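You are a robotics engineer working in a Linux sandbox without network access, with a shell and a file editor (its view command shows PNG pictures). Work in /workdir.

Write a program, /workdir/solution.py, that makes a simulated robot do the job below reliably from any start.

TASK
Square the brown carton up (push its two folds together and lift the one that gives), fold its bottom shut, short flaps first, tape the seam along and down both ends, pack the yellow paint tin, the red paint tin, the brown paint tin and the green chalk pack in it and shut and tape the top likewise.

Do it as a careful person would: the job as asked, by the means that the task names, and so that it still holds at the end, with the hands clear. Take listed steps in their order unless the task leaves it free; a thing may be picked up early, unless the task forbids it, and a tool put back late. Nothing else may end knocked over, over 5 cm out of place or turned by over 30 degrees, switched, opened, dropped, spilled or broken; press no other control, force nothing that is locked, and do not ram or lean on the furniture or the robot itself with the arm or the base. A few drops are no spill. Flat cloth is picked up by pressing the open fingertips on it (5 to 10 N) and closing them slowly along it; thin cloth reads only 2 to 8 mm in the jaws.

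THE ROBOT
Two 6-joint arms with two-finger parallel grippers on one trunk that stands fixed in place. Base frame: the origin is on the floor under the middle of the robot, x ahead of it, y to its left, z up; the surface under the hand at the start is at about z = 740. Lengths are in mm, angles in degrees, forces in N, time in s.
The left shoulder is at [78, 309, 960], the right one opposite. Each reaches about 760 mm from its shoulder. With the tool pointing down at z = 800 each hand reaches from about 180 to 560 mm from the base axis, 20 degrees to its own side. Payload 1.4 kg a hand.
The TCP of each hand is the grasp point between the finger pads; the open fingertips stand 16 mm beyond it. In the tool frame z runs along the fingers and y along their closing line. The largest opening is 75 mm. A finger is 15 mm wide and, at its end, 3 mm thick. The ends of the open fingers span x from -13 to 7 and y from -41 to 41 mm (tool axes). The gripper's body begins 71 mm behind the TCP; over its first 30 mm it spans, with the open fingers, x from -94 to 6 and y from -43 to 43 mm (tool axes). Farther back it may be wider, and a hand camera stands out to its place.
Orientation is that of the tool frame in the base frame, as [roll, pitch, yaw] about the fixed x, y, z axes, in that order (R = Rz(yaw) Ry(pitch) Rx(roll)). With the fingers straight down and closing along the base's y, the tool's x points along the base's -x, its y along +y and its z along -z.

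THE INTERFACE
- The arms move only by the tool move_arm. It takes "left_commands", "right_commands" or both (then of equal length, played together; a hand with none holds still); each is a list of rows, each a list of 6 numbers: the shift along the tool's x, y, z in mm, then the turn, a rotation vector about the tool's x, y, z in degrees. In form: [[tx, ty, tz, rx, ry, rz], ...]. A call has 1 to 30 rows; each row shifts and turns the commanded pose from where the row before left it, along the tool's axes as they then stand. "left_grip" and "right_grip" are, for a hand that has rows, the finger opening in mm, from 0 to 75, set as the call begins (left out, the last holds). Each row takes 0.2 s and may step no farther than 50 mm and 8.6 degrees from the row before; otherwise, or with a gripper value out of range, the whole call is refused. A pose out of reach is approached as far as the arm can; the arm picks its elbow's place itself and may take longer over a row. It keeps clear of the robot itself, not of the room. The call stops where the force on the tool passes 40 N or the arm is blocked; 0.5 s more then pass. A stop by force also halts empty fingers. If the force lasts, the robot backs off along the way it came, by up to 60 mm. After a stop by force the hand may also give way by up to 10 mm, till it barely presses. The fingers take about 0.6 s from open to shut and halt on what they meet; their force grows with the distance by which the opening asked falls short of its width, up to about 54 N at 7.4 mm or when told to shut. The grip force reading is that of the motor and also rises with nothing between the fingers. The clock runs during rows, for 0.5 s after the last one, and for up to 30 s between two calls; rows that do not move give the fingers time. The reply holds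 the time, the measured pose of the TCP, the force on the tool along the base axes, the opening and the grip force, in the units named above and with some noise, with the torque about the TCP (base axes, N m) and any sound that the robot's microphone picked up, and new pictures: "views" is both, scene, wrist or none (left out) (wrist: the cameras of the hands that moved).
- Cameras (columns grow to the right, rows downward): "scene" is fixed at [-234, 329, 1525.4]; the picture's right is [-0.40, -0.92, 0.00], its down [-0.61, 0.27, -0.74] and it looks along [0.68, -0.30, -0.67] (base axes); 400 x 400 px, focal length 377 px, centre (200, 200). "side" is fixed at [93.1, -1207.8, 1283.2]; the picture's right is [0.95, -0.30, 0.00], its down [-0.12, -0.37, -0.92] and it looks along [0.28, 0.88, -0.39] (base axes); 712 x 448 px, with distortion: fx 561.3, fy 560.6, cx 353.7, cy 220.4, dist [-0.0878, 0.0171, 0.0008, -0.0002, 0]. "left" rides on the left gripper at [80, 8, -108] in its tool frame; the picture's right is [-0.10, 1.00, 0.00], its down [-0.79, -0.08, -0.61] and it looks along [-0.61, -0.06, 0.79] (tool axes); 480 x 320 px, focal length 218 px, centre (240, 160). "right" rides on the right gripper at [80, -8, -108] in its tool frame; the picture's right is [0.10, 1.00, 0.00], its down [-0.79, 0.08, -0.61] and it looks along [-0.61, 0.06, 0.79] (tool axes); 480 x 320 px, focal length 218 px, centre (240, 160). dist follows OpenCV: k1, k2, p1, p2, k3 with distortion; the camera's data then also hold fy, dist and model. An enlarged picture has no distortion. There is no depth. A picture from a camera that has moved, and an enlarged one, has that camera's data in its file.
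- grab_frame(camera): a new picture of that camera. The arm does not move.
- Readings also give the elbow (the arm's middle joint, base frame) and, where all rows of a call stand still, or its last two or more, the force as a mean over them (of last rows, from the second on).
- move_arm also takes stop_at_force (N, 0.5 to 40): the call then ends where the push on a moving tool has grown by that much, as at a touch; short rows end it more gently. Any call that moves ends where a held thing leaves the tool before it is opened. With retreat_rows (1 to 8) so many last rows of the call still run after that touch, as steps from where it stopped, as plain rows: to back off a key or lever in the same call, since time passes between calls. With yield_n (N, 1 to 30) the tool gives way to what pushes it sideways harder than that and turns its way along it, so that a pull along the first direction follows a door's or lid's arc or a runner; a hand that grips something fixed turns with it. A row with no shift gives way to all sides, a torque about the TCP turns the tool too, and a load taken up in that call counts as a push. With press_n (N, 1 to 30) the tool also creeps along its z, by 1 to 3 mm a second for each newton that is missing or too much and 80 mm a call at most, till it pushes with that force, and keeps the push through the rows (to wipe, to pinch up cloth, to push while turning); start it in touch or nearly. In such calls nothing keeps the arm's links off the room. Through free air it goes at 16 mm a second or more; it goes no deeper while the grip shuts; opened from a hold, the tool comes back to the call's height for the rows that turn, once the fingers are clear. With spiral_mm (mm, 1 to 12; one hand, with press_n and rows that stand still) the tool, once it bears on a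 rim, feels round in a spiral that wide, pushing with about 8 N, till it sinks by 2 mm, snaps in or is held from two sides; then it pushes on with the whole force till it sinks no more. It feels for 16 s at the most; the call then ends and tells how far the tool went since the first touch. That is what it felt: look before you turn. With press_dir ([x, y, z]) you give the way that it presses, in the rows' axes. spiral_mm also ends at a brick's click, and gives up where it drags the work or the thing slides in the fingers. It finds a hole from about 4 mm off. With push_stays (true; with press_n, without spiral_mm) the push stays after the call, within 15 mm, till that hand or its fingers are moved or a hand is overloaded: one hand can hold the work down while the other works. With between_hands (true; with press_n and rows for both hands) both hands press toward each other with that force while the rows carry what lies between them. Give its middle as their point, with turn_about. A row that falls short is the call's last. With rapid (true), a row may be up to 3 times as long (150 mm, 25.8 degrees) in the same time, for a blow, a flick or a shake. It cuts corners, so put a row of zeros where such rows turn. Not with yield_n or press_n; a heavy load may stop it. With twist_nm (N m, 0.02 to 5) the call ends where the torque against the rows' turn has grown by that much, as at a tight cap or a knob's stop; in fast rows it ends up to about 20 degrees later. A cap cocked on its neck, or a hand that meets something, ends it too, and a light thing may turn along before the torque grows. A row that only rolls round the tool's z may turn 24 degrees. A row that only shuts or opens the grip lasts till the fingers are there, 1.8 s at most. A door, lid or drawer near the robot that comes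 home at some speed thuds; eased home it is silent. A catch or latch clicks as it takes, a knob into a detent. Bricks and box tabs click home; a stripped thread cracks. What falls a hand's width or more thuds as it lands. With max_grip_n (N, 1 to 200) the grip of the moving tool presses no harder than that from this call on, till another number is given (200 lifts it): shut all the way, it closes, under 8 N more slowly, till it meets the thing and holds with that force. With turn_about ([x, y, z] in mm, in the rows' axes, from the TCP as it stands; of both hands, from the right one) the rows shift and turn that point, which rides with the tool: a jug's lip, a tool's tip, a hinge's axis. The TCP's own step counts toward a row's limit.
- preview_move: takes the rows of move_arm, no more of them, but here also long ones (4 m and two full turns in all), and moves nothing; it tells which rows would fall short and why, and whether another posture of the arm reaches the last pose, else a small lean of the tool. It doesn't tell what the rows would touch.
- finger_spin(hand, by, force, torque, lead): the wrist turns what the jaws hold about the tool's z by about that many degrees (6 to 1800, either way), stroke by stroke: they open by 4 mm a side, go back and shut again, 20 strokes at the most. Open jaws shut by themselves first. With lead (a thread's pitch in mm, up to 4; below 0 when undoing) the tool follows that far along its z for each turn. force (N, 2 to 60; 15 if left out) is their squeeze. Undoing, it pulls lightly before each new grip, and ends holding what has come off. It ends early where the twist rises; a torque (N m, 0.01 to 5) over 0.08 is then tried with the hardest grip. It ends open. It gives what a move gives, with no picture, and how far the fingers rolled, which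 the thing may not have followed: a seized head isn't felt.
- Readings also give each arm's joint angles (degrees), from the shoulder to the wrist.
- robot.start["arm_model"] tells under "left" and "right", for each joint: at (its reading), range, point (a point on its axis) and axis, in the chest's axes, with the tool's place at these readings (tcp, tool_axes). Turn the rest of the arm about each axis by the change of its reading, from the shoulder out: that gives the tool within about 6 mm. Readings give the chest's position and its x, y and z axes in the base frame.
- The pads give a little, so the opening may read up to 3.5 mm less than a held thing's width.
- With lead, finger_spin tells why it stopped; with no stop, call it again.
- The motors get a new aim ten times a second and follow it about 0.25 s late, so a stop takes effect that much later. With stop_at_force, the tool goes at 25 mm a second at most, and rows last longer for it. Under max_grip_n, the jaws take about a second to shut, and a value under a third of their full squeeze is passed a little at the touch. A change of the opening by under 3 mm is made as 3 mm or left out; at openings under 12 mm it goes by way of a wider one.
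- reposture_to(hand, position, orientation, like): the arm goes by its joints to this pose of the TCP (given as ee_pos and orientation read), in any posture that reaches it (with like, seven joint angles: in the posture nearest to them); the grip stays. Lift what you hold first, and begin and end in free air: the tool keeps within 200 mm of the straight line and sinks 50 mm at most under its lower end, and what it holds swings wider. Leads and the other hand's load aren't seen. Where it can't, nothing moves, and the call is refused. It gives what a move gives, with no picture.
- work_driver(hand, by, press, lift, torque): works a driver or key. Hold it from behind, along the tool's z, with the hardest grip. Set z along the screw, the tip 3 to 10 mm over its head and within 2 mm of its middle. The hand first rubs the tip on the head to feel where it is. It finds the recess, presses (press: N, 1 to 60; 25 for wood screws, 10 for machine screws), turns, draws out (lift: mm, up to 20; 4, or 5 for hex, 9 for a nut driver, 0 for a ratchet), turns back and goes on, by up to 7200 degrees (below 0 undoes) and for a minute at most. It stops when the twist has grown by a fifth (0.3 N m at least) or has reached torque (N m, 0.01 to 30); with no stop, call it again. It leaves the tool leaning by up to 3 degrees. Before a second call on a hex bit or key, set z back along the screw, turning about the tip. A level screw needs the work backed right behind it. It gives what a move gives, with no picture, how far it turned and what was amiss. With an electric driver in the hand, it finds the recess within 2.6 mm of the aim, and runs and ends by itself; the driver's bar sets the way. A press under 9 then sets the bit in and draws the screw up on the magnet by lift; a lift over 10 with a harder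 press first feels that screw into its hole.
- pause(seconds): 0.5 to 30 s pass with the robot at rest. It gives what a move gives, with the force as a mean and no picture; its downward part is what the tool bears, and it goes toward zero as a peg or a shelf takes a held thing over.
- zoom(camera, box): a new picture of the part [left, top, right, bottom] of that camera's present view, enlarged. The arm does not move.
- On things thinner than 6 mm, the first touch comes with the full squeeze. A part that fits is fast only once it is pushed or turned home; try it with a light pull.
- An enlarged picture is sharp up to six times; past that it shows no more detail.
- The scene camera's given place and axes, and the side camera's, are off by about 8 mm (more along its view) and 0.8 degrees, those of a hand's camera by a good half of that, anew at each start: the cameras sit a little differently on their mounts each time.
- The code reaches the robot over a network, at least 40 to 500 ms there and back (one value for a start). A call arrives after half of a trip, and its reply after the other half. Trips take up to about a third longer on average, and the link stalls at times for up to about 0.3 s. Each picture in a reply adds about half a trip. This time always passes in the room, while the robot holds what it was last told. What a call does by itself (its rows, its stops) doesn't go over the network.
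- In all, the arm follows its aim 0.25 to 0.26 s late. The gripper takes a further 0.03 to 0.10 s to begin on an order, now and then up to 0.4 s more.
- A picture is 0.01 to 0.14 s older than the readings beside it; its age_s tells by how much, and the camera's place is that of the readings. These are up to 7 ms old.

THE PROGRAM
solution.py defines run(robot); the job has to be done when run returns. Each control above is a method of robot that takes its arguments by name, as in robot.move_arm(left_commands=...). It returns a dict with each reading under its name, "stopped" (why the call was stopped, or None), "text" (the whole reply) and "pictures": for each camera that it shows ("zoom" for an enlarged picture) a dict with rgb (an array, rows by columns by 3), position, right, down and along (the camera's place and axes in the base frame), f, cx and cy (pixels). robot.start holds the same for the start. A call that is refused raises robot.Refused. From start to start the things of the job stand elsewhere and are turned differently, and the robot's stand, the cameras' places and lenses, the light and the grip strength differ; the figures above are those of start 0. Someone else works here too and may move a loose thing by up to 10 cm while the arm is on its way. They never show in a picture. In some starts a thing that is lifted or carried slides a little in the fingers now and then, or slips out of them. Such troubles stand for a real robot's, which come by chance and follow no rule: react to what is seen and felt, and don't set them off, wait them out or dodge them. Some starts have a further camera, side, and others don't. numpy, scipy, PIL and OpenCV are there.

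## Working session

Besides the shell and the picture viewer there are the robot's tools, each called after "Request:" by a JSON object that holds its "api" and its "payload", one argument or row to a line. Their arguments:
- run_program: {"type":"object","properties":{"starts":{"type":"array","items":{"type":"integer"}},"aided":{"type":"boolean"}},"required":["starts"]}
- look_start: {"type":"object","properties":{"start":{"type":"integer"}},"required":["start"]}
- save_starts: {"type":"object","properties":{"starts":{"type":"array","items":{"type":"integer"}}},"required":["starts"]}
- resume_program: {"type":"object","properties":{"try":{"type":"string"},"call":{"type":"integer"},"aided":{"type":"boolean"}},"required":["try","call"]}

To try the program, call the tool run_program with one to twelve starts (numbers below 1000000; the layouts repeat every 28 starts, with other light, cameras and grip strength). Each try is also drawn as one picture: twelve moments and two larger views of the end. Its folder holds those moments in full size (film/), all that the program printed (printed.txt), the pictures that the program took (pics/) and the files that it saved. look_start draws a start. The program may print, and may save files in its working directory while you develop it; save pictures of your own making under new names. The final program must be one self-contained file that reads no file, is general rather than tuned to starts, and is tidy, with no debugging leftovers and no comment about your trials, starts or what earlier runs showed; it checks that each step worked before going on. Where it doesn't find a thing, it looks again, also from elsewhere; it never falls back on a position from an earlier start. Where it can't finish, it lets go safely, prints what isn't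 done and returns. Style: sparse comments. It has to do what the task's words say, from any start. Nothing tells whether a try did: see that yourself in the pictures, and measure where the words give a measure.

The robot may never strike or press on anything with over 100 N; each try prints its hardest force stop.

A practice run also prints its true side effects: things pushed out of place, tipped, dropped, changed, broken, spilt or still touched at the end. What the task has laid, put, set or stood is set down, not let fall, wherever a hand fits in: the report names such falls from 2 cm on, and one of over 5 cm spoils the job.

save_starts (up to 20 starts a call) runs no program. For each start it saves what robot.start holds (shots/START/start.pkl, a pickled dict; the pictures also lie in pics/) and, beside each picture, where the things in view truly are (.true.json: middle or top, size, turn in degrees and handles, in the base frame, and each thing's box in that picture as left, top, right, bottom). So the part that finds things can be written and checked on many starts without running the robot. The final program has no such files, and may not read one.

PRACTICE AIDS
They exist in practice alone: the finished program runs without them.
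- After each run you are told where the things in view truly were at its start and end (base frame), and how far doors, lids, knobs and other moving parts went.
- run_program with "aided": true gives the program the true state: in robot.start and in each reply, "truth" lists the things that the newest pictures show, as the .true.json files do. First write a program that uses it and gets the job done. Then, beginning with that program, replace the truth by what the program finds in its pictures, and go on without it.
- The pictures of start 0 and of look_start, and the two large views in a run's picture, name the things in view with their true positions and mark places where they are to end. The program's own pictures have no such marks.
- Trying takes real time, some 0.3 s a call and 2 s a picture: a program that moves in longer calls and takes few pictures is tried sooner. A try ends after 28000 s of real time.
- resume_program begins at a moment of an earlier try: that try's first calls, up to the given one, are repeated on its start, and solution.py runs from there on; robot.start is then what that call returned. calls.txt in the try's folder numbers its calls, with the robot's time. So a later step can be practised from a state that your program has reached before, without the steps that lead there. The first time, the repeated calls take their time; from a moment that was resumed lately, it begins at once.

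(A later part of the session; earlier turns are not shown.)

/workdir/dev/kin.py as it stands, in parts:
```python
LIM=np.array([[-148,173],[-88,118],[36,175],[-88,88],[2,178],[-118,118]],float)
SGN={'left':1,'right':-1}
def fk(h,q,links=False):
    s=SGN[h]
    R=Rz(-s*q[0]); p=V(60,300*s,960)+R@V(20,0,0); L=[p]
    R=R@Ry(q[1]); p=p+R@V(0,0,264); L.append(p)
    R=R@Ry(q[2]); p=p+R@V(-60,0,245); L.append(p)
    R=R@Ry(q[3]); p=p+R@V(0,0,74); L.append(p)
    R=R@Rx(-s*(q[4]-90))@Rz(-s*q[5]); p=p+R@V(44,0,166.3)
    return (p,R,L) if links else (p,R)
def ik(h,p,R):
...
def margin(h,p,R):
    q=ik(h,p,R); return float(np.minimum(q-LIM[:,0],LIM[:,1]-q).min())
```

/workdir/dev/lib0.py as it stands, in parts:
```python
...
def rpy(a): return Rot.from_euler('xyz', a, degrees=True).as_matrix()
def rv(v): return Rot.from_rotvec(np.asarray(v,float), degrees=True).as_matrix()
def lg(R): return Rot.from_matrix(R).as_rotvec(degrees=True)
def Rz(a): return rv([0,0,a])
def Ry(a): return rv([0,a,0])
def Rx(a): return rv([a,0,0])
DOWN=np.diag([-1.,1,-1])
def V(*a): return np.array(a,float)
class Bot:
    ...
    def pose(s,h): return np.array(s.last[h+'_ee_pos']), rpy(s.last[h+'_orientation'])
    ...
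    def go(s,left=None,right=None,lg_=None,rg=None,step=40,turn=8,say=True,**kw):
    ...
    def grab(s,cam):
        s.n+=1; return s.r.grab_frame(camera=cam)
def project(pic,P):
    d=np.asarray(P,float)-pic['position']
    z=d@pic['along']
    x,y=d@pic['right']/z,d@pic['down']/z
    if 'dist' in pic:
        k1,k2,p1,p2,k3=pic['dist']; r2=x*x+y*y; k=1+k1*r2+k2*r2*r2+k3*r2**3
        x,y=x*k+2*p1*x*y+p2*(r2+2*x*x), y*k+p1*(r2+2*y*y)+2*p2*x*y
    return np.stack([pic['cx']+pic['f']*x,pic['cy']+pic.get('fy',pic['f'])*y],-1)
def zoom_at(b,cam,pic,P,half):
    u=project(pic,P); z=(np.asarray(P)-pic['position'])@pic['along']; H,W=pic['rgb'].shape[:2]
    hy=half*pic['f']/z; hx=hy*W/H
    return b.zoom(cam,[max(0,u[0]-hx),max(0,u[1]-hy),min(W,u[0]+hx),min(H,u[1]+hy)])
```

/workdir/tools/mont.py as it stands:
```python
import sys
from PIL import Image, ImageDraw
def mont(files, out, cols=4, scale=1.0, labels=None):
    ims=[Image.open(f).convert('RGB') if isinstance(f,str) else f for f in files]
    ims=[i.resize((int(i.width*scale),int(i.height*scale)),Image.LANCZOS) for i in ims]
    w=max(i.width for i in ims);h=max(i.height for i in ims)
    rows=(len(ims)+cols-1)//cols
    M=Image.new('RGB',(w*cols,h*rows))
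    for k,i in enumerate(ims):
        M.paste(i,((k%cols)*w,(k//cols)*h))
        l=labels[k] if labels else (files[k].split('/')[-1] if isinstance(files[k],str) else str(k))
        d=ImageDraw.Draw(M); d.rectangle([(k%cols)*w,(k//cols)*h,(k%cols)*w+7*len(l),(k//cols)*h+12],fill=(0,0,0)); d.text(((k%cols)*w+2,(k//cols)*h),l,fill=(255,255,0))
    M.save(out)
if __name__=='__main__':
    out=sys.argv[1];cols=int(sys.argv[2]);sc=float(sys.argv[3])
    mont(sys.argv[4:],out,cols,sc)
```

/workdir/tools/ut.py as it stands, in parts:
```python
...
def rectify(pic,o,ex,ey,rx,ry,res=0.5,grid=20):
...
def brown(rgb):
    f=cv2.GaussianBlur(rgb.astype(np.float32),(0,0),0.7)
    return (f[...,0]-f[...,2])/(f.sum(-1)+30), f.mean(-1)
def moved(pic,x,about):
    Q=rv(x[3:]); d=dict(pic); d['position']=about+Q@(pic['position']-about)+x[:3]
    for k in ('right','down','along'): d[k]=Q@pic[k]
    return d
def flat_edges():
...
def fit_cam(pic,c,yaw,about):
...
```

```bash
cd /workdir; cat > tools/calfit.py <<'E'
exec(open('/workdir/tools/ut.py').read())
def meas(pic,cam,c,yaw,rng):
    P,N=flat_edges(); P=P@Rz(yaw).T+V(c[0],c[1],0); N=N@Rz(yaw).T
    B,L=brown(pic['rgb']); u=project(cam,P); n=project(cam,P+N)-u
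    T=np.cross(N,[0,0,1]); t=project(cam,P+T)-u; t/=np.linalg.norm(t,axis=1)[:,None]; n=n-t*(n*t).sum(1)[:,None]; n/=np.linalg.norm(n,axis=1)[:,None]
    s=np.arange(-rng,rng+.01,.1); U=u[:,None]+s[None,:,None]*n[:,None]
    g=lambda I,o: map_coordinates(I,[(U+o*n[:,None])[...,1]-.5,(U+o*n[:,None])[...,0]-.5],order=1,cval=np.nan)
    sc=np.nan_to_num((g(B,-1)-g(B,1))*(g(L,3)>80)*(g(L,-3)>80)*(g(B,-3)>0.12),nan=-1)
    k=sc.argmax(1); ok=(sc.max(1)>0.05)&((P-cam['position'])@cam['along']>30)&(k>0)&(k<len(s)-1)
    return P[ok],U[np.arange(len(k)),k][ok],n[ok]
def jac(h,q):
    p,R,L=fk(h,q,True); J=[]
    for j in range(6):
        d=np.zeros(6); d[j]=0.01; p2,R2=fk(h,q+d); J.append(np.r_[(p2-p)/np.radians(.01),lg(R2@R.T)/.01])
    return np.array(J)
def grav(h,q):
    def U(q):
        p,R,L=fk(h,q,True)
        return 9.81e-3*(1.5*(L[0][2]+L[1][2])/2+1.0*(L[1][2]+L[2][2])/2+0.45*L[3][2]+0.9*(p+R@V(-40,0,-110))[2])
    return np.array([-(U(q+0.01*e)-U(q))/np.radians(.01) for e in np.eye(6)])
if __name__=='__main__':
  for run,c,yaw in (('007_start6',(420,-60),-90),('007_start25',(446,-42),-90)):
    log=pickle.load(open(f'runs/{run}/log.pkl','rb'))
    for h in ('right','left'):
        D=[]
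        for hh,r in log:
            if hh!=h: continue
            pic=r['pictures'][h]; p=V(*r[h+'_ee_pos']); x,n,e,sd=fit_cam(pic,c,yaw,p)
            if n<90 or e>0.5: continue
            q=ik(h,p,rpy(r[h+'_orientation']))
            D.append((pic,q,p,meas(pic,moved(pic,x,p),c,yaw,2),x,grav(h,q),sd))
        def delta(z,d,mode):
            pic,q,p,m,x,g,sd=d; dq=z[:6].copy()
            if mode>0: dq+=z[12:18]*g
            if mode>1: dq+=z[18:24]*np.tanh(g/0.1)
            p0,R0=fk(h,q); p1,R1=fk(h,q+dq); p1=p1+R1@z[6:9]; R1=R1@rv(z[9:12])
            return np.r_[p1-p0,lg(R1@R0.T)]
        for mode in (0,1,2):
            def f(z): return np.concatenate([((project(moved(d[0],delta(z,d,mode),d[2]),d[3][0])-d[3][1])*d[3][2]).sum(1) for d in D]+[z[:6]/3,z[6:9]/3,z[9:12]/.5,z[12:]/1])
            r=least_squares(f,np.zeros(24),loss='soft_l1',f_scale=.5); z=r.x
            E=np.array([delta(z,d,mode)-d[4] for d in D])
            with np.printoptions(precision=2): print(run,h,len(D),mode,'px',np.median(abs(r.fun)).round(2),'off',z[:6],'cam',z[6:12],'k',z[12:18] if mode else '','b',z[18:] if mode>1 else '','rms',np.sqrt((E**2).mean(0)))
        print('  raw rms',np.sqrt((np.array([d[4] for d in D])**2).mean(0)))
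E
python3 tools/calfit.py
```

```text
007_start6 right 16 0 px 0.71 off [-1.43 -0.02  0.29  0.6  -0.93  1.01] cam [ 1.75 -0.36  6.64  0.77  0.16  0.03] k  b  rms [3.18 2.51 1.85 0.51 0.51 0.3 ]
007_start6 right 16 1 px 0.55 off [-1.18  1.49 -2.89  1.52 -0.69  1.16] cam [ 1.84 -1.5   6.26  0.4  -0.01  0.05] k [ -0.    -0.07   0.36   0.44  -0.3  -12.88] b  rms [1.4  2.53 2.08 0.34 0.34 0.27]
007_start6 right 16 2 px 0.58 off [-1.18  1.55 -2.21  1.59 -0.67  1.19] cam [ 2.73 -0.82  6.36  0.39 -0.2   0.04] k [ 0.   -0.09  0.22 -0.2  -0.64 -0.04] b [-0.    0.12 -0.14  0.29  0.09 -1.  ] rms [1.48 2.12 2.07 0.29 0.36 0.3 ]
  raw rms [3.9 5.8 7.  0.5 1.7 2.1]
007_start6 left 16 0 px 0.55 off [ 0.12 -0.25  0.52 -1.41  0.16 -1.9 ] cam [ 7.22  0.02 -2.1   0.04  0.03  0.03] k  b  rms [4.96 2.84 3.58 0.41 1.03 0.4 ]
007_start6 left 16 1 px 0.47 off [ 0.29 -1.42  0.8  -1.87  0.44 -1.8 ] cam [7.08 0.99 0.22 0.18 0.02 0.01] k [-0.    0.07  0.06  0.58  0.04 -0.  ] b  rms [3.83 2.91 2.95 0.33 0.73 0.35]
007_start6 left 16 2 px 0.48 off [ 0.28 -1.43  0.8  -1.91  0.41 -1.78] cam [7.23 0.84 0.56 0.17 0.01 0.01] k [-0.    0.08  0.06  0.55 -0.23 -0.01] b [ 0.   -0.12  0.08  0.06  0.14 -0.1 ] rms [3.69 2.89 2.9  0.34 0.7  0.33]
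  raw rms [8.  4.7 5.4 0.4 3.1 1.3]
007_start25 right 16 0 px 0.66 off [ 0.07  0.69 -0.4  -1.04 -0.01  2.91] cam [ -1.87  -0.41 -16.81  -0.22  -0.52   0.05] k  b  rms [6.54 2.56 2.89 0.44 1.21 0.41]
007_start25 right 16 1 px 0.44 off [ 0.02 -1.58  1.14 -2.23 -0.07  2.98] cam [ -3.3    0.91 -15.74   0.09  -0.3    0.02] k [ 0.    0.12  0.09  0.02  0.18 -0.51] b  rms [4.35 3.1  2.6  0.54 0.83 0.38]
007_start25 right 16 2 px 0.44 off [ 0.03 -1.5   1.01 -2.25 -0.07  2.95] cam [ -3.26   0.72 -15.62   0.05  -0.31   0.02] k [-0.    0.12  0.11  0.01 -0.31 -0.04] b [-0.   -0.12  0.1   0.01  0.15 -0.47] rms [4.29 3.14 2.66 0.53 0.83 0.37]
  raw rms [ 7.8  7.4 12.6  1.6  1.5  2.7]
007_start25 left 15 0 px 0.9 off [ 1.33 -0.09 -0.03 -2.76  0.97  0.91] cam [-1.36  1.29 -6.45  0.06 -0.44 -0.04] k  b  rms [7.7  2.88 3.54 0.39 1.63 0.54]
007_start25 left 15 1 px 0.53 off [ 1.05 -2.73  1.44 -3.87  0.61  1.04] cam [-3.9  -0.77 -4.09 -0.46  0.07 -0.01] k [-0.    0.15  0.12 -0.09  0.93 -0.58] b  rms [5.55 3.51 3.52 0.47 1.3  0.38]
007_start25 left 15 2 px 0.5 off [ 1.07 -2.61  1.34 -3.86  0.66  1.07] cam [-3.96 -0.97 -4.15 -0.5   0.11 -0.01] k [-0.    0.15  0.11 -0.19  0.2  -0.05] b [-0.   -0.15  0.11  0.11  0.22 -0.59] rms [5.53 3.52 3.74 0.49 1.32 0.36]
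  raw rms [7.6 7.9 6.8 1.8 3.8 0.4]
```

```bash
cd /workdir; cat > tools/calfit2.py <<'E'
exec(open('/workdir/tools/calfit.py').read().split("if __name__")[0])
import os
sets=[]
for run,c,yaw in (('007_start6',(420,-60),-90),('007_start25',(446,-42),-90)):
    log=pickle.load(open(f'runs/{run}/log.pkl','rb'))
    for h in ('right','left'):
        D=[]
        for hh,r in log:
            if hh!=h: continue
            pic=r['pictures'][h]; p=V(*r[h+'_ee_pos']); x,n,e,sd=fit_cam(pic,c,yaw,p)
            if n<90 or e>0.5: continue
            q=ik(h,p,rpy(r[h+'_orientation']))
            D.append((pic,q,p,meas(pic,moved(pic,x,p),c,yaw,2),x,grav(h,q),sd,np.array(r[h+'_contact_force'])))
        sets.append((run,h,c,D))
        print(run,h,[d[0]['f'] for d in D][:3], [ (rpy(r[h+'_orientation']).T@(r['pictures'][h]['position']-r[h+'_ee_pos'])).round(1) for hh,r in log if hh==h][:3])
names=dict(off=(6,3),ct=(3,20),cr=(3,.7),k=(6,.5),b=(6,.5),base=(3,20),brot=(3,3),f=(1,.03),bias=(1,1),size=(2,.01))
for use in (['off','ct','cr','bias','size'],['off','ct','cr','bias','size','f'],['off','ct','cr','bias','size','base'],['off','ct','cr','bias','size','base','k'],['off','ct','cr','bias','size','base','k','b','brot','f']):
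  print(use)
  for run,h,c,D in sets:
    def un(z):
        o={k:np.zeros(n) for k,(n,s) in names.items()}; i=0
        for k in use: n,s=names[k]; o[k]=z[i:i+n]*s; i+=n
        return o
    def f(z):
        o=un(z); out=[]
        for pic,q,p,m,x,g,sd,F in D:
            dq=o['off']+o['k']*g+o['b']*np.tanh(g/.1)
            p0,R0=fk(h,q); p1,R1=fk(h,q+dq); p1=p1+R1@o['ct']+o['base']; R1=R1@rv(o['cr'])
            B=rv(o['brot']); O=V(60,300*SGN[h],900); p1=O+B@(p1-O); R1=B@R1
            cam=moved(pic,np.r_[p1-p0,lg(R1@R0.T)],p); cam['f']=cam['f']*(1+o['f'][0])
            C=V(c[0],c[1]-70,745); P=C+(m[0]-C)*V(1+o['size'][0],1+o['size'][1],1)
            out.append(((project(cam,P)-m[1])*m[2]).sum(1)+o['bias'])
        return np.concatenate(out+[z])
    r=least_squares(f,np.zeros(sum(names[k][0] for k in use)),loss='soft_l1',f_scale=.5); o=un(r.x)
    with np.printoptions(precision=2): print(' ',run[4:],h,np.median(abs(r.fun)).round(3),*[f'{k}{o[k]*(100 if k in ("f","size") else 1)}' for k in use])
E
python3 tools/calfit2.py
```

```text
007_start6 right [217.5, 217.5, 217.5] [array([  80.9,   -7.9, -108.1]), array([  81.2,   -7.6, -108.1]), array([  80.8,   -7. , -108. ])]
007_start6 left [217.5, 217.5, 217.5] [array([  79.5,    8.1, -108.8]), array([  79.3,    8.2, -108.8]), array([  79.8,    8.3, -108.4])]
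007_start25 right [217.5, 217.5, 217.5] [array([  83. ,   -8.9, -106.3]), array([  83.1,   -9.2, -106.2]), array([  82.4,   -9.4, -105.9])]
007_start25 left [217.5, 217.5, 217.5] [array([  80.4,    8. , -107.8]), array([  81.2,    7.8, -108.1]), array([  80.8,    7.5, -108. ])]
['off', 'ct', 'cr', 'bias', 'size']
  start6 right 0.802 off[-1.35 -0.7   0.73  0.47 -0.89  0.98] ct[ 4.13 -0.29  3.33] cr[0.79 0.08 0.05] bias[0.47] size[1.35 1.49]
  start6 left 0.476 off[ 0.01 -0.76  1.12 -1.66  0.15 -1.92] ct[ 8.04  0.73 -4.85] cr[0.12 0.08 0.06] bias[-0.08] size[0.86 1.87]
  start25 right 0.659 off[ 0.02  1.06 -0.56 -1.03 -0.02  2.91] ct[ -2.59  -0.76 -17.29] cr[-0.26 -0.31  0.08] bias[-1.57] size[1.35 1.43]
  start25 left 0.859 off[ 1.32  0.28 -0.37 -2.6   0.97  0.96] ct[-2.29  0.74 -6.23] cr[-0.04 -0.25 -0.05] bias[-0.71] size[0.09 0.39]
['off', 'ct', 'cr', 'bias', 'size', 'f']
  start6 right 0.785 off[-1.31 -0.91  0.84  0.47 -0.85  0.97] ct[1.31 0.08 8.22] cr[ 0.78 -0.15  0.04] bias[1.4] size[0.41 0.95] f[-2.02]
  start6 left 0.471 off[ 0.03 -0.73  1.01 -1.55  0.16 -1.93] ct[ 6.6   0.27 -0.78] cr[ 0.1  -0.22  0.07] bias[0.5] size[-0.02  1.03] f[-1.26]
  start25 right 0.65 off[ 0.01  0.97 -0.55 -0.98 -0.01  2.91] ct[ -4.63  -0.54 -13.73] cr[-0.28 -0.44  0.08] bias[-0.98] size[0.48 0.82] f[-1.17]
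  start25 left 0.822 off[ 1.31  0.3  -0.37 -2.62  0.96  0.97] ct[-0.84  0.92 -9.35] cr[-0.05 -0.04 -0.05] bias[-1.34] size[0.91 1.06] f[1.12]
['off', 'ct', 'cr', 'bias', 'size', 'base']
  start6 right 0.448 off[-0.34  0.21  0.34  1.38 -0.88  1.85] ct[ 4.09 -1.61 -1.62] cr[ 0.45 -0.05  0.07] bias[-1.07] size[1.87 2.12] base[12.29 -2.78 -2.29]
  start6 left 0.435 off[-0.4  -0.81  1.12 -1.98  0.08 -2.24] ct[ 8.03  1.28 -2.88] cr[0.21 0.11 0.07] bias[0.38] size[0.75 1.99] base[-5.69  1.11  0.51]
  start25 right 0.427 off[ 0.02  0.63  0.5  -2.47 -0.06  3.02] ct[ -2.66   0.68 -14.54] cr[ 0.1  -0.23  0.07] bias[-0.32] size[0.75 1.17] base[-5.09 -2.23  6.06]
  start25 left 0.446 off[ 0.4   0.03  0.06 -4.06  0.81  0.44] ct[-3.05 -0.98 -2.37] cr[-0.45  0.16 -0.02] bias[0.4] size[0.98 1.56] base[-15.24   5.05   4.51]
['off', 'ct', 'cr', 'bias', 'size', 'base', 'k']
  start6 right 0.424 off[-0.39 -1.06  0.18  1.2  -0.83  1.77] ct[ 1.95 -1.5   0.36] cr[0.41 0.1  0.06] bias[-0.75] size[0.79 1.08] base[13.36 -1.3  -3.13] k[ 0.    0.09  0.18  0.36  0.34 -6.45]
  start6 left 0.363 off[-0.24 -2.24  1.28 -1.84  0.24 -2.13] ct[ 6.52  1.19 -2.02] cr[0.2  0.07 0.07] bias[0.61] size[-0.84  0.26] base[-1.65 -3.2  -3.54] k[-0.    0.09  0.09  0.21 -0.04 -0.08]
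  start25 right 0.37 off[-0.06 -0.03  0.58 -2.44 -0.03  2.94] ct[ -3.23   0.31 -12.39] cr[ 0.   -0.22  0.07] bias[-0.43] size[0.48 0.96] base[-4.58 -1.04  6.63] k[ 0.    0.05  0.03  0.38  0.56 -0.2 ]
  start25 left 0.401 off[ 0.42 -1.12  0.24 -4.05  0.86  0.42] ct[-3.93 -1.06 -1.52] cr[-0.46  0.14 -0.02] bias[0.6] size[-0.1   0.44] base[-12.68   1.86   2.17] k[ 0.    0.06  0.09  0.16  0.32 -4.7 ]
['off', 'ct', 'cr', 'bias', 'size', 'base', 'k', 'b', 'brot', 'f']
  start6 right 0.327 off[-0.17 -0.09  0.14  1.37 -0.94  1.95] ct[ 1.03 -1.5   4.78] cr[ 0.3  -0.38  0.07] bias[0.74] size[-1.09 -0.5 ] base[11.55 -1.15 -4.58] k[-0.    0.06  0.11 -0.03  0.16  0.02] b[ 0.   -0.    0.    0.19  0.15  0.42] brot[-0.09 -1.01 -0.17] f[-0.89]
  start6 left 0.328 off[-0.06  0.25  0.54 -1.85  0.31 -2.02] ct[4.57 0.35 4.79] cr[ 0.17 -0.38  0.07] bias[1.73] size[-2.37 -1.13] base[-3.85 -1.69 -5.19] k[0.   0.05 0.06 0.27 1.24 0.01] b[-0.    0.01  0.01  0.19 -0.01  0.06] brot[-1.15 -1.42  0.06] f[-1.93]
  start25 right 0.343 off[-0.08  0.4   0.34 -2.22 -0.06  2.9 ] ct[-4.74 -0.36 -8.28] cr[-0.2  -0.53  0.07] bias[0.72] size[-0.8  -0.15] base[-6.93  0.35  5.07] k[0.   0.04 0.   0.27 0.27 0.01] b[0.   0.01 0.01 0.08 0.13 0.12] brot[-0.16 -0.6  -0.08] f[-1.28]
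  start25 left 0.365 off[ 0.25 -0.07  0.08 -4.21  0.87  0.47] ct[-6.43 -1.49  3.42] cr[-0.5  -0.1  -0.02] bias[1.52] size[-0.95 -0.02] base[-14.51   4.22   1.53] k[ 0.    0.03  0.05  0.03  0.02 -0.03] b[-0.   -0.    0.    0.14  0.12 -0.86] brot[-0.37 -0.6  -0.26] f[-1.82]
```

```bash
cd /workdir; cat > dev/e5.py <<'E'
def run(robot):
    b=Bot(robot); side=robot.start['pictures']['side']; log=[]
    p=V(380,-420,930)
    d=p-side['position']; a=np.degrees(np.arctan2(d[1],d[0])); el=np.degrees(np.arctan2(-d[2]-60,np.hypot(d[0],d[1])))
    print(a,el)
    for yaw,g in ((a-90,75),(a-90,0),(a,75),(a,0),(a-180,75)):
        R=Rz(yaw)@DOWN
        if yaw==a-90: R=Rz(yaw)@Rx(-el)@DOWN
        if yaw==a: R=Rz(yaw)@Ry(el)@DOWN
        print(ik('right',p,R))
        if margin('right',p,R)<0: R=Rz(yaw)@DOWN
        r=b.go(right=[(p,R)]*4,rg=g,views='wrist')
        z=zoom_at(b,'side',side,p+R@V(0,0,-110),150)
        log.append((dict(r),z['pictures']['zoom']))
    pickle.dump(log,open('log.pkl','wb'))
E
cat dev/lib0.py dev/kin.py dev/e5.py > solution.py
```

```text
(no output)
```

Request:
{"api": "run_program", "payload": {
  "starts": [1]
}}

```text
start 1: the program ran to its end; ended at 18 s after 10 calls; force stops 0; side effects: none; picture: runs/008_start1/film.png
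truly, at the start (base frame, mm): brown carton middle [385.0, -263.0, 742.0], turned -16.0 degrees; yellow paint tin middle [330.0, 47.0, 759.0], turned -167.0 degrees; brown carton inside top [373.0, -306.0, 813.0], turned -16.0 degrees; red paint tin middle [389.0, -61.0, 759.0], turned 134.0 degrees; brown paint tin middle [468.0, 123.0, 759.0], turned 118.0 degrees; green chalk pack middle [378.0, 167.0, 753.0], turned 123.0 degrees; brown carton left wall middle [356.0, -255.0, 748.0], turned to 2.0 degrees (shut 90.0, open 0.0); brown carton left top flap middle [380.0, -175.0, 748.0], turned to 0.0 degrees (shut 90.0, open 0.0); brown carton front top flap middle [410.0, -180.0, 742.0], turned to 0.0 degrees (shut 90.0, open 0.0); brown carton left bottom flap middle [333.0, -334.0, 748.0], turned to 0.0 degrees (shut 90.0, open 0.0); brown carton front bottom flap middle [361.0, -346.0, 742.0], turned to 0.0 degrees (shut 90.0, open 0.0); brown carton back wall middle [519.0, -303.0, 751.0], turned to 178.0 degrees (shut 90.0, open 0.0); brown carton back top flap middle [544.0, -220.0, 751.0], turned to 0.0 degrees (shut 90.0, open 0.0); brown carton back bottom flap middle [495.0, -385.0, 751.0], turned to 0.0 degrees (shut 90.0, open 0.0); brown carton right bottom flap middle [525.0, -390.0, 744.0], turned to -0.0 degrees (shut 90.0, open 0.0); red tape gun middle [479.0, -561.0, 769.0], turned -12.0 degrees
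truly, at the end (base frame, mm): brown carton middle [385.0, -263.0, 742.0], turned -16.0 degrees; yellow paint tin middle [330.0, 47.0, 759.0], turned -167.0 degrees; brown carton inside top [373.0, -306.0, 813.0], turned -16.0 degrees; red paint tin middle [389.0, -61.0, 759.0], turned 134.0 degrees; brown paint tin middle [468.0, 123.0, 759.0], turned 118.0 degrees; green chalk pack middle [378.0, 167.0, 753.0], turned 123.0 degrees; brown carton front bottom flap middle [361.0, -346.0, 742.0], turned to 0.0 degrees (shut 90.0, open 0.0); brown carton left bottom flap middle [333.0, -334.0, 748.0], turned to 0.0 degrees (shut 90.0, open 0.0); brown carton back bottom flap middle [495.0, -385.0, 751.0], turned to 0.0 degrees (shut 90.0, open 0.0); brown carton right bottom flap middle [525.0, -390.0, 744.0], turned to -0.0 degrees (shut 90.0, open 0.0); brown carton left wall middle [356.0, -255.0, 748.0], turned to 2.0 degrees (shut 90.0, open 0.0); brown carton back wall middle [519.0, -303.0, 751.0], turned to 178.0 degrees (shut 90.0, open 0.0); red tape gun middle [479.0, -561.0, 769.0], turned -12.0 degrees; brown carton left top flap middle [380.0, -175.0, 748.0], turned to 0.0 degrees (shut 90.0, open 0.0); brown carton front top flap middle [410.0, -180.0, 742.0], turned to 0.0 degrees (shut 90.0, open 0.0); brown carton back top flap middle [544.0, -220.0, 751.0], turned to 0.0 degrees (shut 90.0, open 0.0)
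truly, parts that move: brown carton left wall turns from 90 (shut) to 0 (open) degrees: 2 at the start, 2 to 2 on the way, 2 at the end; brown carton left top flap turns from 90 (shut) to 0 (open) degrees: 0 at the start, 0 to 0 on the way, 0 at the end; brown carton front top flap turns from 90 (shut) to 0 (open) degrees: 0 at the start, 0 to 0 on the way, 0 at the end; brown carton left bottom flap turns from 90 (shut) to 0 (open) degrees: 0 at the start, 0 to 0 on the way, 0 at the end; brown carton front bottom flap turns from 90 (shut) to 0 (open) degrees: 0 at the start, 0 to 0 on the way, 0 at the end; brown carton back wall turns from 90 (shut) to 0 (open) degrees: 178 at the start, 178 to 178 on the way, 178 at the end; brown carton back top flap turns from 90 (shut) to 0 (open) degrees: 0 at the start, 0 to 0 on the way, 0 at the end; brown carton back bottom flap turns from 90 (shut) to 0 (open) degrees: 0 at the start, 0 to 0 on the way, 0 at the end
70.81439195531217 22.851230500965254
[-10.9  28.2  83.7  71.6 112.6   9. ]
1 right t 2.2 p [ 375.3 -418.   930.6] err [-4.7  2.   0.6] rot [ 0.4 -0.1 -0.2] F [-3.8, 0.6, -0.1] w 75.1 q [-10.9, 27.0, 0.0, 85.2, 71.3, 112.1, 9.2]
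[-10.9  28.2  83.7  71.6 112.6   9. ]
3 right t 4.5 p [ 377.5 -418.8  930.3] err [-2.5  1.2  0.3] rot [ 0.2 -0.1 -0.2] F [-4.6, 1.0, -1.2] w 0.0 q [-10.9, 27.6, 0.0, 84.4, 71.5, 112.3, 9.2]
[ -3.3  22.2  96.4  67.9 111.9 -72.9]
5 right t 9.0 p [ 379.7 -421.3  927.8] err [-0.3 -1.3 -2.2] rot [-0.2  0.8 -0.5] F [5.1, -0.5, 0.5] w 74.8 q [-3.5, 23.2, 0.0, 95.8, 68.6, 112.1, -72.4]
[ -3.3  22.2  96.4  67.9 111.9 -72.9]
7 right t 11.4 p [ 379.7 -421.1  927.7] err [-0.3 -1.1 -2.3] rot [-0.2  0.8 -0.5] F [3.6, -1.1, 0.7] w 0.0 q [-3.5, 23.2, 0.0, 95.8, 68.6, 112.1, -72.4]
[-27.9  16.9  96.5  66.6  90.   81.3]
9 right t 17.7 p [ 379.8 -419.4  926.5] err [-0.2  0.6 -3.5] rot [0.1 0.9 0.6] F [3.8, -2.1, 1.0] w 74.8 q [-27.6, 17.8, 0.0, 96.1, 66.9, 90.4, 81.0]
```

```bash
cd /workdir; D=$(ls -d runs/*start1|tail -1); python3 - <<E
exec(open('/workdir/tools/ut.py').read())
log=pickle.load(open('$D/log.pkl','rb')); ims=[]
for i,(r,z) in enumerate(log):
    p=V(*r['right_ee_pos']);R=rpy(r['right_orientation'])
    z['rgb']=(255*(z['rgb']/255.)**0.55).astype(np.uint8)
    if i<2: ims.append(rectify(z,p,-R[:,0],-R[:,2],(-120,140),(-40,280),0.5))
    else: ims.append(rectify(z,p,-R[:,1]*(1 if i<4 else -1),-R[:,2],(-130,130),(-40,280),0.5))
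ims.append(Image.fromarray(log[1][0]['pictures']['right']['rgb']))
mont(ims,'scratch/a.png',3)
E
```

```text
(no output)
```

View /workdir/scratch/a.png

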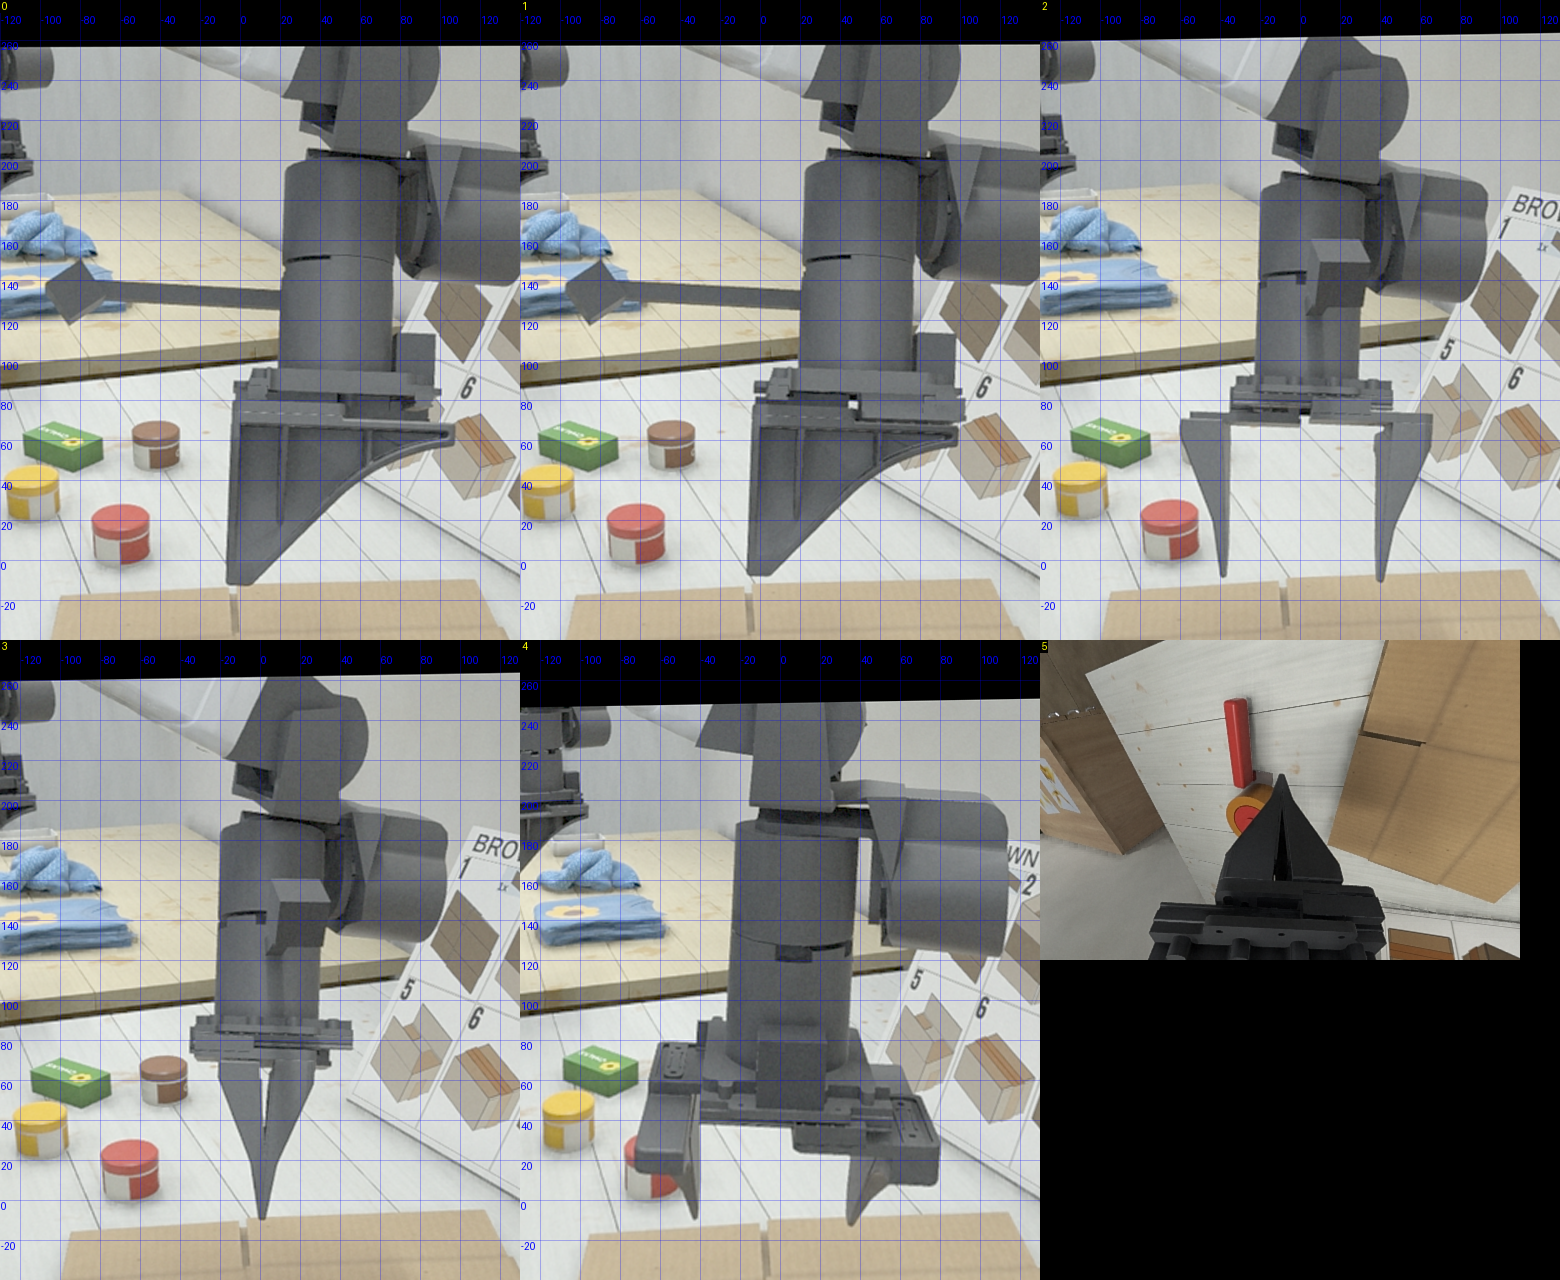

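```bash
cd /workdir; cat > dev/lib1.py <<'E'
CAL6={'right':dict(off=V(-0.34,0.21,0.34,1.38,-0.88,1.85),ct=V(2.5,-1,0),base=V(12.29,-2.78,-2.29)),
      'left':dict(off=V(-0.4,-0.81,1.12,-1.98,0.08,-2.24),ct=V(6,1,-1),base=V(-5.69,1.11,0.51))}
class TBot(Bot):
    def __init__(s,robot,cal=CAL6,state=None):
        super().__init__(robot); s.cal=cal; s.log=[]; s.tgt={h:s.true(h) for h in SGN}
        if state:
            st=pickle.load(open(state[0],'rb'))[state[1]]; s.cmd=st['cmd']; s.tgt=st['tgt']; s.n=state[1]
        s.states={}
    def true(s,h,pose=None):
        c=s.cal[h]; p,R=fk(h,ik(h,*(pose or s.pose(h)))+c['off']); return p+R@c['ct']+c['base'],R
    def read(s,h,p,R):
        c=s.cal[h]; q=ik(h,np.asarray(p,float)-c['base']-R@c['ct'],R)-c['off']
        if np.minimum(q-LIM[:,0],LIM[:,1]-q).min()<0: print('LIMIT',h,p,q)
        return fk(h,q)
    def mv(s,left=None,right=None,say=True,tr=False,**kw):
        W={}
        for h,w in (('left',left),('right',right)):
            if w: W[h]=[s.read(h,*x) for x in w]; s.tgt[h]=w[-1]
        r=s.go(**W,say=False,**kw)
        if r['stopped']:
            for h in W: s.cmd[h]=s.pose(h)
        s.log.append(({k:v for k,v in r.items() if k not in('pictures','text')},dict(s.cmd)))
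        s.states[s.n]=dict(cmd=dict(s.cmd),tgt=dict(s.tgt)); pickle.dump(s.states,open('states.pkl','wb')); pickle.dump(s.log,open('log.pkl','wb'))
        if say:
            for h in W:
                p,R=s.true(h); print(s.n,h[0],'p',p,'err',p-s.tgt[h][0],'rot',lg(R@s.tgt[h][1].T),'F',r[h+'_contact_force'],'w',r[h+'_gripper_width'],*[l for l in r['text'].split('\n') if 'sound' in l or 'heard' in l])
        if tr: s.truth(r)
        return r
    def truth(s,r=None):
        if r is None or not r.get('pictures'): r=s.grab('scene')
        o=[]
        for t in r.get('truth',[]):
            n=t['name'].replace('brown carton ','')
            if 'now' in t: o.append(''.join(w[0] for w in n.split())+('k' if 'back' in n else '')+f"={t['now']:.0f}")
            elif n in('brown carton','red tape gun'): o.append(f"{n}{t['centre']} yaw{t['yaw']} tilt{t.get('tilt')}")
        print('   T',' '.join(sorted(o))); return r
def at(P,R,local): return (np.asarray(P,float)-R@V(*local),R)
TIP=(0,0,16)
E
cat > dev/e6.py <<'E'
def run(robot):
    b=TBot(robot)
    C=V(420,-60,740); U=Rz(-90)
    w=lambda u,v,z: C+U@V(u,v,z)
    RL=Rx(-38)@DOWN; RR=Rz(-90)@DOWN
    print(RL[:,2],RR[:,0])
    b.mv(left=[at(w(-125,0,120),RL,TIP)],right=[at(w(265,0,120),RR,(6,0,16))],lg_=0,rg=60)
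    for z in (20,8,0,-6):
        b.mv(left=[at(w(-115,0,z),RL,TIP)]*2,right=[at(w(255,0,z),RR,(6,0,16))]*2)
    b.mv(left=[at(w(-100,0,-2),RL,TIP)]*2,right=[at(w(243,0,0),RR,(6,0,16))]*2,views='both',tr=True)
    def arc(a,sq):
        c=V(100+141*np.cos(np.radians(a)),0,3+141*np.sin(np.radians(a))); d=c-V(-100,0,0); c=c-sq*d/np.linalg.norm(d)
        return at(w(c[0],0,c[2]-9),RR,(6,0,16))
    b.mv(left=[at(w(-95,0,-2),RL,TIP)]*2,right=[arc(3,8)]*2)
    for a0,a1 in ((3,20),(20,50),(50,90)):
        b.mv(right=[arc(a,8) for a in np.linspace(a0,a1,6)[1:]],views='scene',tr=True)
    p,R=b.tgt['right']
    b.mv(right=[(p+U@V(30,0,10),R),(p+U@V(60,0,50),R)],views='scene',tr=True)
    b.r.pause(seconds=5); b.n+=1
    b.truth()
E
cat dev/lib0.py dev/kin.py dev/lib1.py dev/e6.py > solution.py
```

```text
(no output)
```

Request:
{"api": "run_program", "payload": {
  "starts": [6],
  "aided": true
}}

```text
start 6: the program ran to its end; ended at 21 s after 13 calls; force stops 0; side effects: carton right is still touched; carton left is still touched; picture: runs/009_start6/film.png
truly, at the start (base frame, mm): brown carton middle [420.0, -60.0, 742.0], turned -90.0 degrees; yellow paint tin middle [457.0, 199.0, 759.0], turned 2.0 degrees; brown carton inside top [375.0, -60.0, 813.0], turned -90.0 degrees; red paint tin middle [604.0, 130.0, 759.0], turned -175.0 degrees; brown paint tin middle [474.0, 302.0, 759.0], turned -159.0 degrees; green chalk pack middle [342.0, 296.0, 753.0], turned -70.0 degrees; brown carton left bottom flap middle [338.0, -30.0, 748.0], turned to 0.0 degrees (shut 90.0, open 0.0); brown carton front bottom flap middle [334.0, -60.0, 742.0], turned to 0.0 degrees (shut 90.0, open 0.0); brown carton left wall middle [420.0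, -30.0, 748.0], turned to 2.0 degrees (shut 90.0, open 0.0); brown carton back bottom flap middle [334.0, -200.0, 751.0], turned to 0.0 degrees (shut 90.0, open 0.0); brown carton right bottom flap middle [338.0, -230.0, 744.0], turned to -0.0 degrees (shut 90.0, open 0.0); brown carton back wall middle [420.0, -200.0, 751.0], turned to 178.0 degrees (shut 90.0, open 0.0); brown carton left top flap middle [502.0, -30.0, 748.0], turned to 0.0 degrees (shut 90.0, open 0.0); brown carton front top flap middle [506.0, -60.0, 742.0], turned to 0.0 degrees (shut 90.0, open 0.0); brown carton right wall middle [420.0, -230.0, 744.0], turned to 2.0 degrees (shut 90.0, open 0.0); brown carton back top flap middle [506.0, -200.0, 751.0], turned to 0.0 degrees (shut 90.0, open 0.0)
truly, at the end (base frame, mm): brown carton middle [421.0, -39.0, 795.0], turned -91.0 degrees; yellow paint tin middle [457.0, 199.0, 759.0], turned 2.0 degrees; brown carton inside top [377.0, -1.0, 856.0], turned -91.0 degrees; red paint tin middle [604.0, 130.0, 759.0], turned -175.0 degrees; brown paint tin middle [474.0, 302.0, 759.0], turned -159.0 degrees; green chalk pack middle [342.0, 296.0, 753.0], turned -70.0 degrees; brown carton left wall middle [422.0, -10.0, 785.0], turned to 2.0 degrees (shut 90.0, open 0.0); brown carton right wall middle [418.0, -184.0, 885.0], turned to 2.0 degrees (shut 90.0, open 0.0); brown carton left top flap middle [504.0, -12.0, 785.0], turned to -0.1 degrees (shut 90.0, open 0.0); brown carton back wall middle [419.0, -154.0, 875.0], turned to 178.0 degrees (shut 90.0, open 0.0); brown carton right bottom flap middle [336.0, -182.0, 885.0], turned to -0.0 degrees (shut 90.0, open 0.0); brown carton right top flap middle [501.0, -185.0, 885.0], turned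 to -0.0 degrees (shut 90.0, open 0.0); brown carton left bottom flap middle [339.0, -9.0, 785.0], turned to 0.0 degrees (shut 90.0, open 0.0); brown carton back bottom flap middle [333.0, -153.0, 875.0], turned to 0.0 degrees (shut 90.0, open 0.0); brown carton front bottom flap middle [335.0, -38.0, 795.0], turned to 0.0 degrees (shut 90.0, open 0.0); brown carton back top flap middle [505.0, -156.0, 875.0], turned to 0.0 degrees (shut 90.0, open 0.0)
truly, parts that move: brown carton left bottom flap turns from 90 (shut) to 0 (open) degrees: 0 at the start, 0 to 0 on the way, 0 at the end; brown carton front bottom flap turns from 90 (shut) to 0 (open) degrees: 0 at the start, 0 to 0 on the way, 0 at the end; brown carton left wall turns from 90 (shut) to 0 (open) degrees: 2 at the start, 2 to 2 on the way, 2 at the end; brown carton back bottom flap turns from 90 (shut) to 0 (open) degrees: 0 at the start, 0 to 0 on the way, 0 at the end; brown carton right bottom flap turns from 90 (shut) to 0 (open) degrees: -0 at the start, -0 to -0 on the way, -0 at the end; brown carton back wall turns from 90 (shut) to 0 (open) degrees: 178 at the start, 178 to 178 on the way, 178 at the end; brown carton left top flap turns from 90 (shut) to 0 (open) degrees: 0 at the start, -0.1 to 0 on the way, -0.1 at the end; brown carton front top flap turns from 90 (shut) to 0 (open) degrees: 0 at the start, 0 to 0.1 on the way, 0.1 at the end
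[ 0.  -0.6 -0.8] [-0.  1.  0.]
1 l p [417.7  79.9 875.4] err [-2.3  5.   2.8] rot [ 0.5 -0.1  0.1] F [-2.3, 1.2, 1.5] w 0.0
1 r p [ 415.6 -329.4  876.1] err [-4.4  1.6  0.1] rot [-0.3  0.1  0.9] F [-4.2, 1.9, -0.3] w 59.9
2 l p [424.1  65.6 778.5] err [4.1 0.8 5.9] rot [-0.1 -1.   0. ] F [-0.8, 0.2, 1.6] w 0.0
2 r p [ 423.1 -322.9  778.7] err [ 3.1 -1.9  2.7] rot [-0.5 -0.8  0.4] F [-0.5, -0.3, 1.5] w 59.9
3 l p [422.9  65.6 765.9] err [2.9 0.7 5.3] rot [-0.1 -0.8  0. ] F [1.5, 0.3, 1.5] w 0.0
3 r p [ 422.7 -323.1  767.5] err [ 2.7 -2.1  3.5] rot [-0.4 -0.6  0.4] F [0.3, -1.3, 1.6] w 59.9
4 l p [421.5  65.9 756.6] err [1.5 1.  4. ] rot [ 0.  -0.5  0. ] F [-2.0, 1.2, 1.9] w 0.0
4 r p [ 422.6 -322.9  760.3] err [ 2.6 -1.9  4.3] rot [-0.4 -0.6  0.4] F [0.3, -0.7, 2.2] w 59.9
5 l p [422.   66.4 756. ] err [2.  1.5 9.4] rot [ 0.  -0.5  0.1] F [-4.7, 1.8, 6.1] w 0.0
5 r p [ 423.2 -322.8  754. ] err [ 3.2 -1.8  4. ] rot [-0.4 -0.7  0.4] F [0.5, -1.3, 1.4] w 59.9
6 l p [420.5  52.4 756.9] err [0.5 2.5 6.3] rot [-0.2 -0.4 -0.1] F [-5.8, 2.0, 2.3] w 0.0
6 r p [ 421.1 -311.   753.5] err [ 1.1 -2.  -2.5] rot [-0.3 -0.1  0.4] F [0.8, -1.1, -0.7] w 59.9
   T bbfk=0 brown carton[420.0, -63.0, 742.0] yaw-90.0 tilt0 btfk=0 bwk=178 ftf=0 lbf=0 ltf=0 lw=2 rbf=-0 rtf=-0 rw=2
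7 l p [420.6  51.4 756.5] err [0.6 6.6 5.9] rot [-0.2 -0.1  0.2] F [-5.2, 3.1, 3.5] w 0.0
7 r p [ 421.4 -307.2  752.4] err [ 1.4 -8.4 -4.8] rot [-1.1  0.1 -0.1] F [4.1, -3.7, -1.6] w 59.9
8 r p [ 418.2 -303.9  788.6] err [ -1.8 -13.3  -8.4] rot [-2.3  0.7 -0.6] F [-0.5, -4.8, -2.2] w 59.9
   T bbfk=0 brown carton[419.0, -63.0, 752.0] yaw-91.0 tilt6 btfk=0 bwk=178 ftf=0 lbf=0 ltf=0 lw=2 rbf=-0 rtf=-0 rw=2
9 r p [ 418.  -288.3  847.6] err [ -2.  -39.2  -7.6] rot [-7.4  0.7 -1. ] F [-1.2, -10.8, -0.3] w 59.9
   T bbfk=0 brown carton[418.0, -59.0, 770.0] yaw-91.0 tilt16 btfk=0 bwk=178 fbf=0 lbf=0 ltf=0 lw=2 rbf=-0 rtf=-0 rw=2
10 r p [ 410.5 -256.8  886.4] err [ -9.5 -97.3   0. ] rot [-20.2   2.   -3.1] F [-2.5, -23.2, 5.4] w 59.9
   T bbfk=0 brown carton[418.0, -45.0, 782.0] yaw-93.0 tilt23 btfk=0 bwk=178 fbf=0 lbf=0 ltf=-0 lw=2 rbf=-0 rtf=-0 rw=2
11 r p [ 420.9 -244.9  929.7] err [  0.9 -25.4  -6.7] rot [-6.7  0.4 -1.1] F [-2.3, -4.7, 0.3] w 59.9
   T bbfk=0 brown carton[421.0, -40.0, 795.0] yaw-91.0 tilt31 btfk=0 bwk=178 fbf=0 lbf=0 ltf=-0 lw=2 rbf=-0 rtf=-0 rw=2
   T bbfk=0 brown carton[421.0, -39.0, 795.0] yaw-91.0 tilt31 btfk=0 bwk=178 fbf=0 lbf=0 ltf=-0 lw=2 rbf=-0 rtf=-0 rw=2
```

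```bash
cd /workdir; D=$(ls -d runs/*start6|tail -1); ls $D/pics; python3 tools/mont.py scratch/a.png 3 1.2 $D/pics/006_{scene,left,right}.png $D/pics/0{08,09,10}_scene.png
```

```text
000_left.json
000_left.png
000_right.json
000_right.png
000_scene.json
000_scene.png
000_side.json
000_side.png
007_left.json
007_left.png
007_right.json
007_right.png
007_scene.json
007_scene.png
009_scene.json
009_scene.png
010_scene.json
010_scene.png
011_scene.json
011_scene.png
012_scene.json
012_scene.png
015_scene.json
015_scene.pngTraceback (most recent call last):
  File "/workdir/tools/mont.py", line 16, in <module>
    mont(sys.argv[4:],out,cols,sc)
    ~~~~^^^^^^^^^^^^^^^^^^^^^^^^^^
  File "/workdir/tools/mont.py", line 4, in mont
    ims=[Image.open(f).convert('RGB') if isinstance(f,str) else f for f in files]
         ~~~~~~~~~~^^^
    fp = builtins.open(filename, "rb")
FileNotFoundError: [Errno 2] No such file or directory: 'runs/009_start6/pics/006_scene.png'
```

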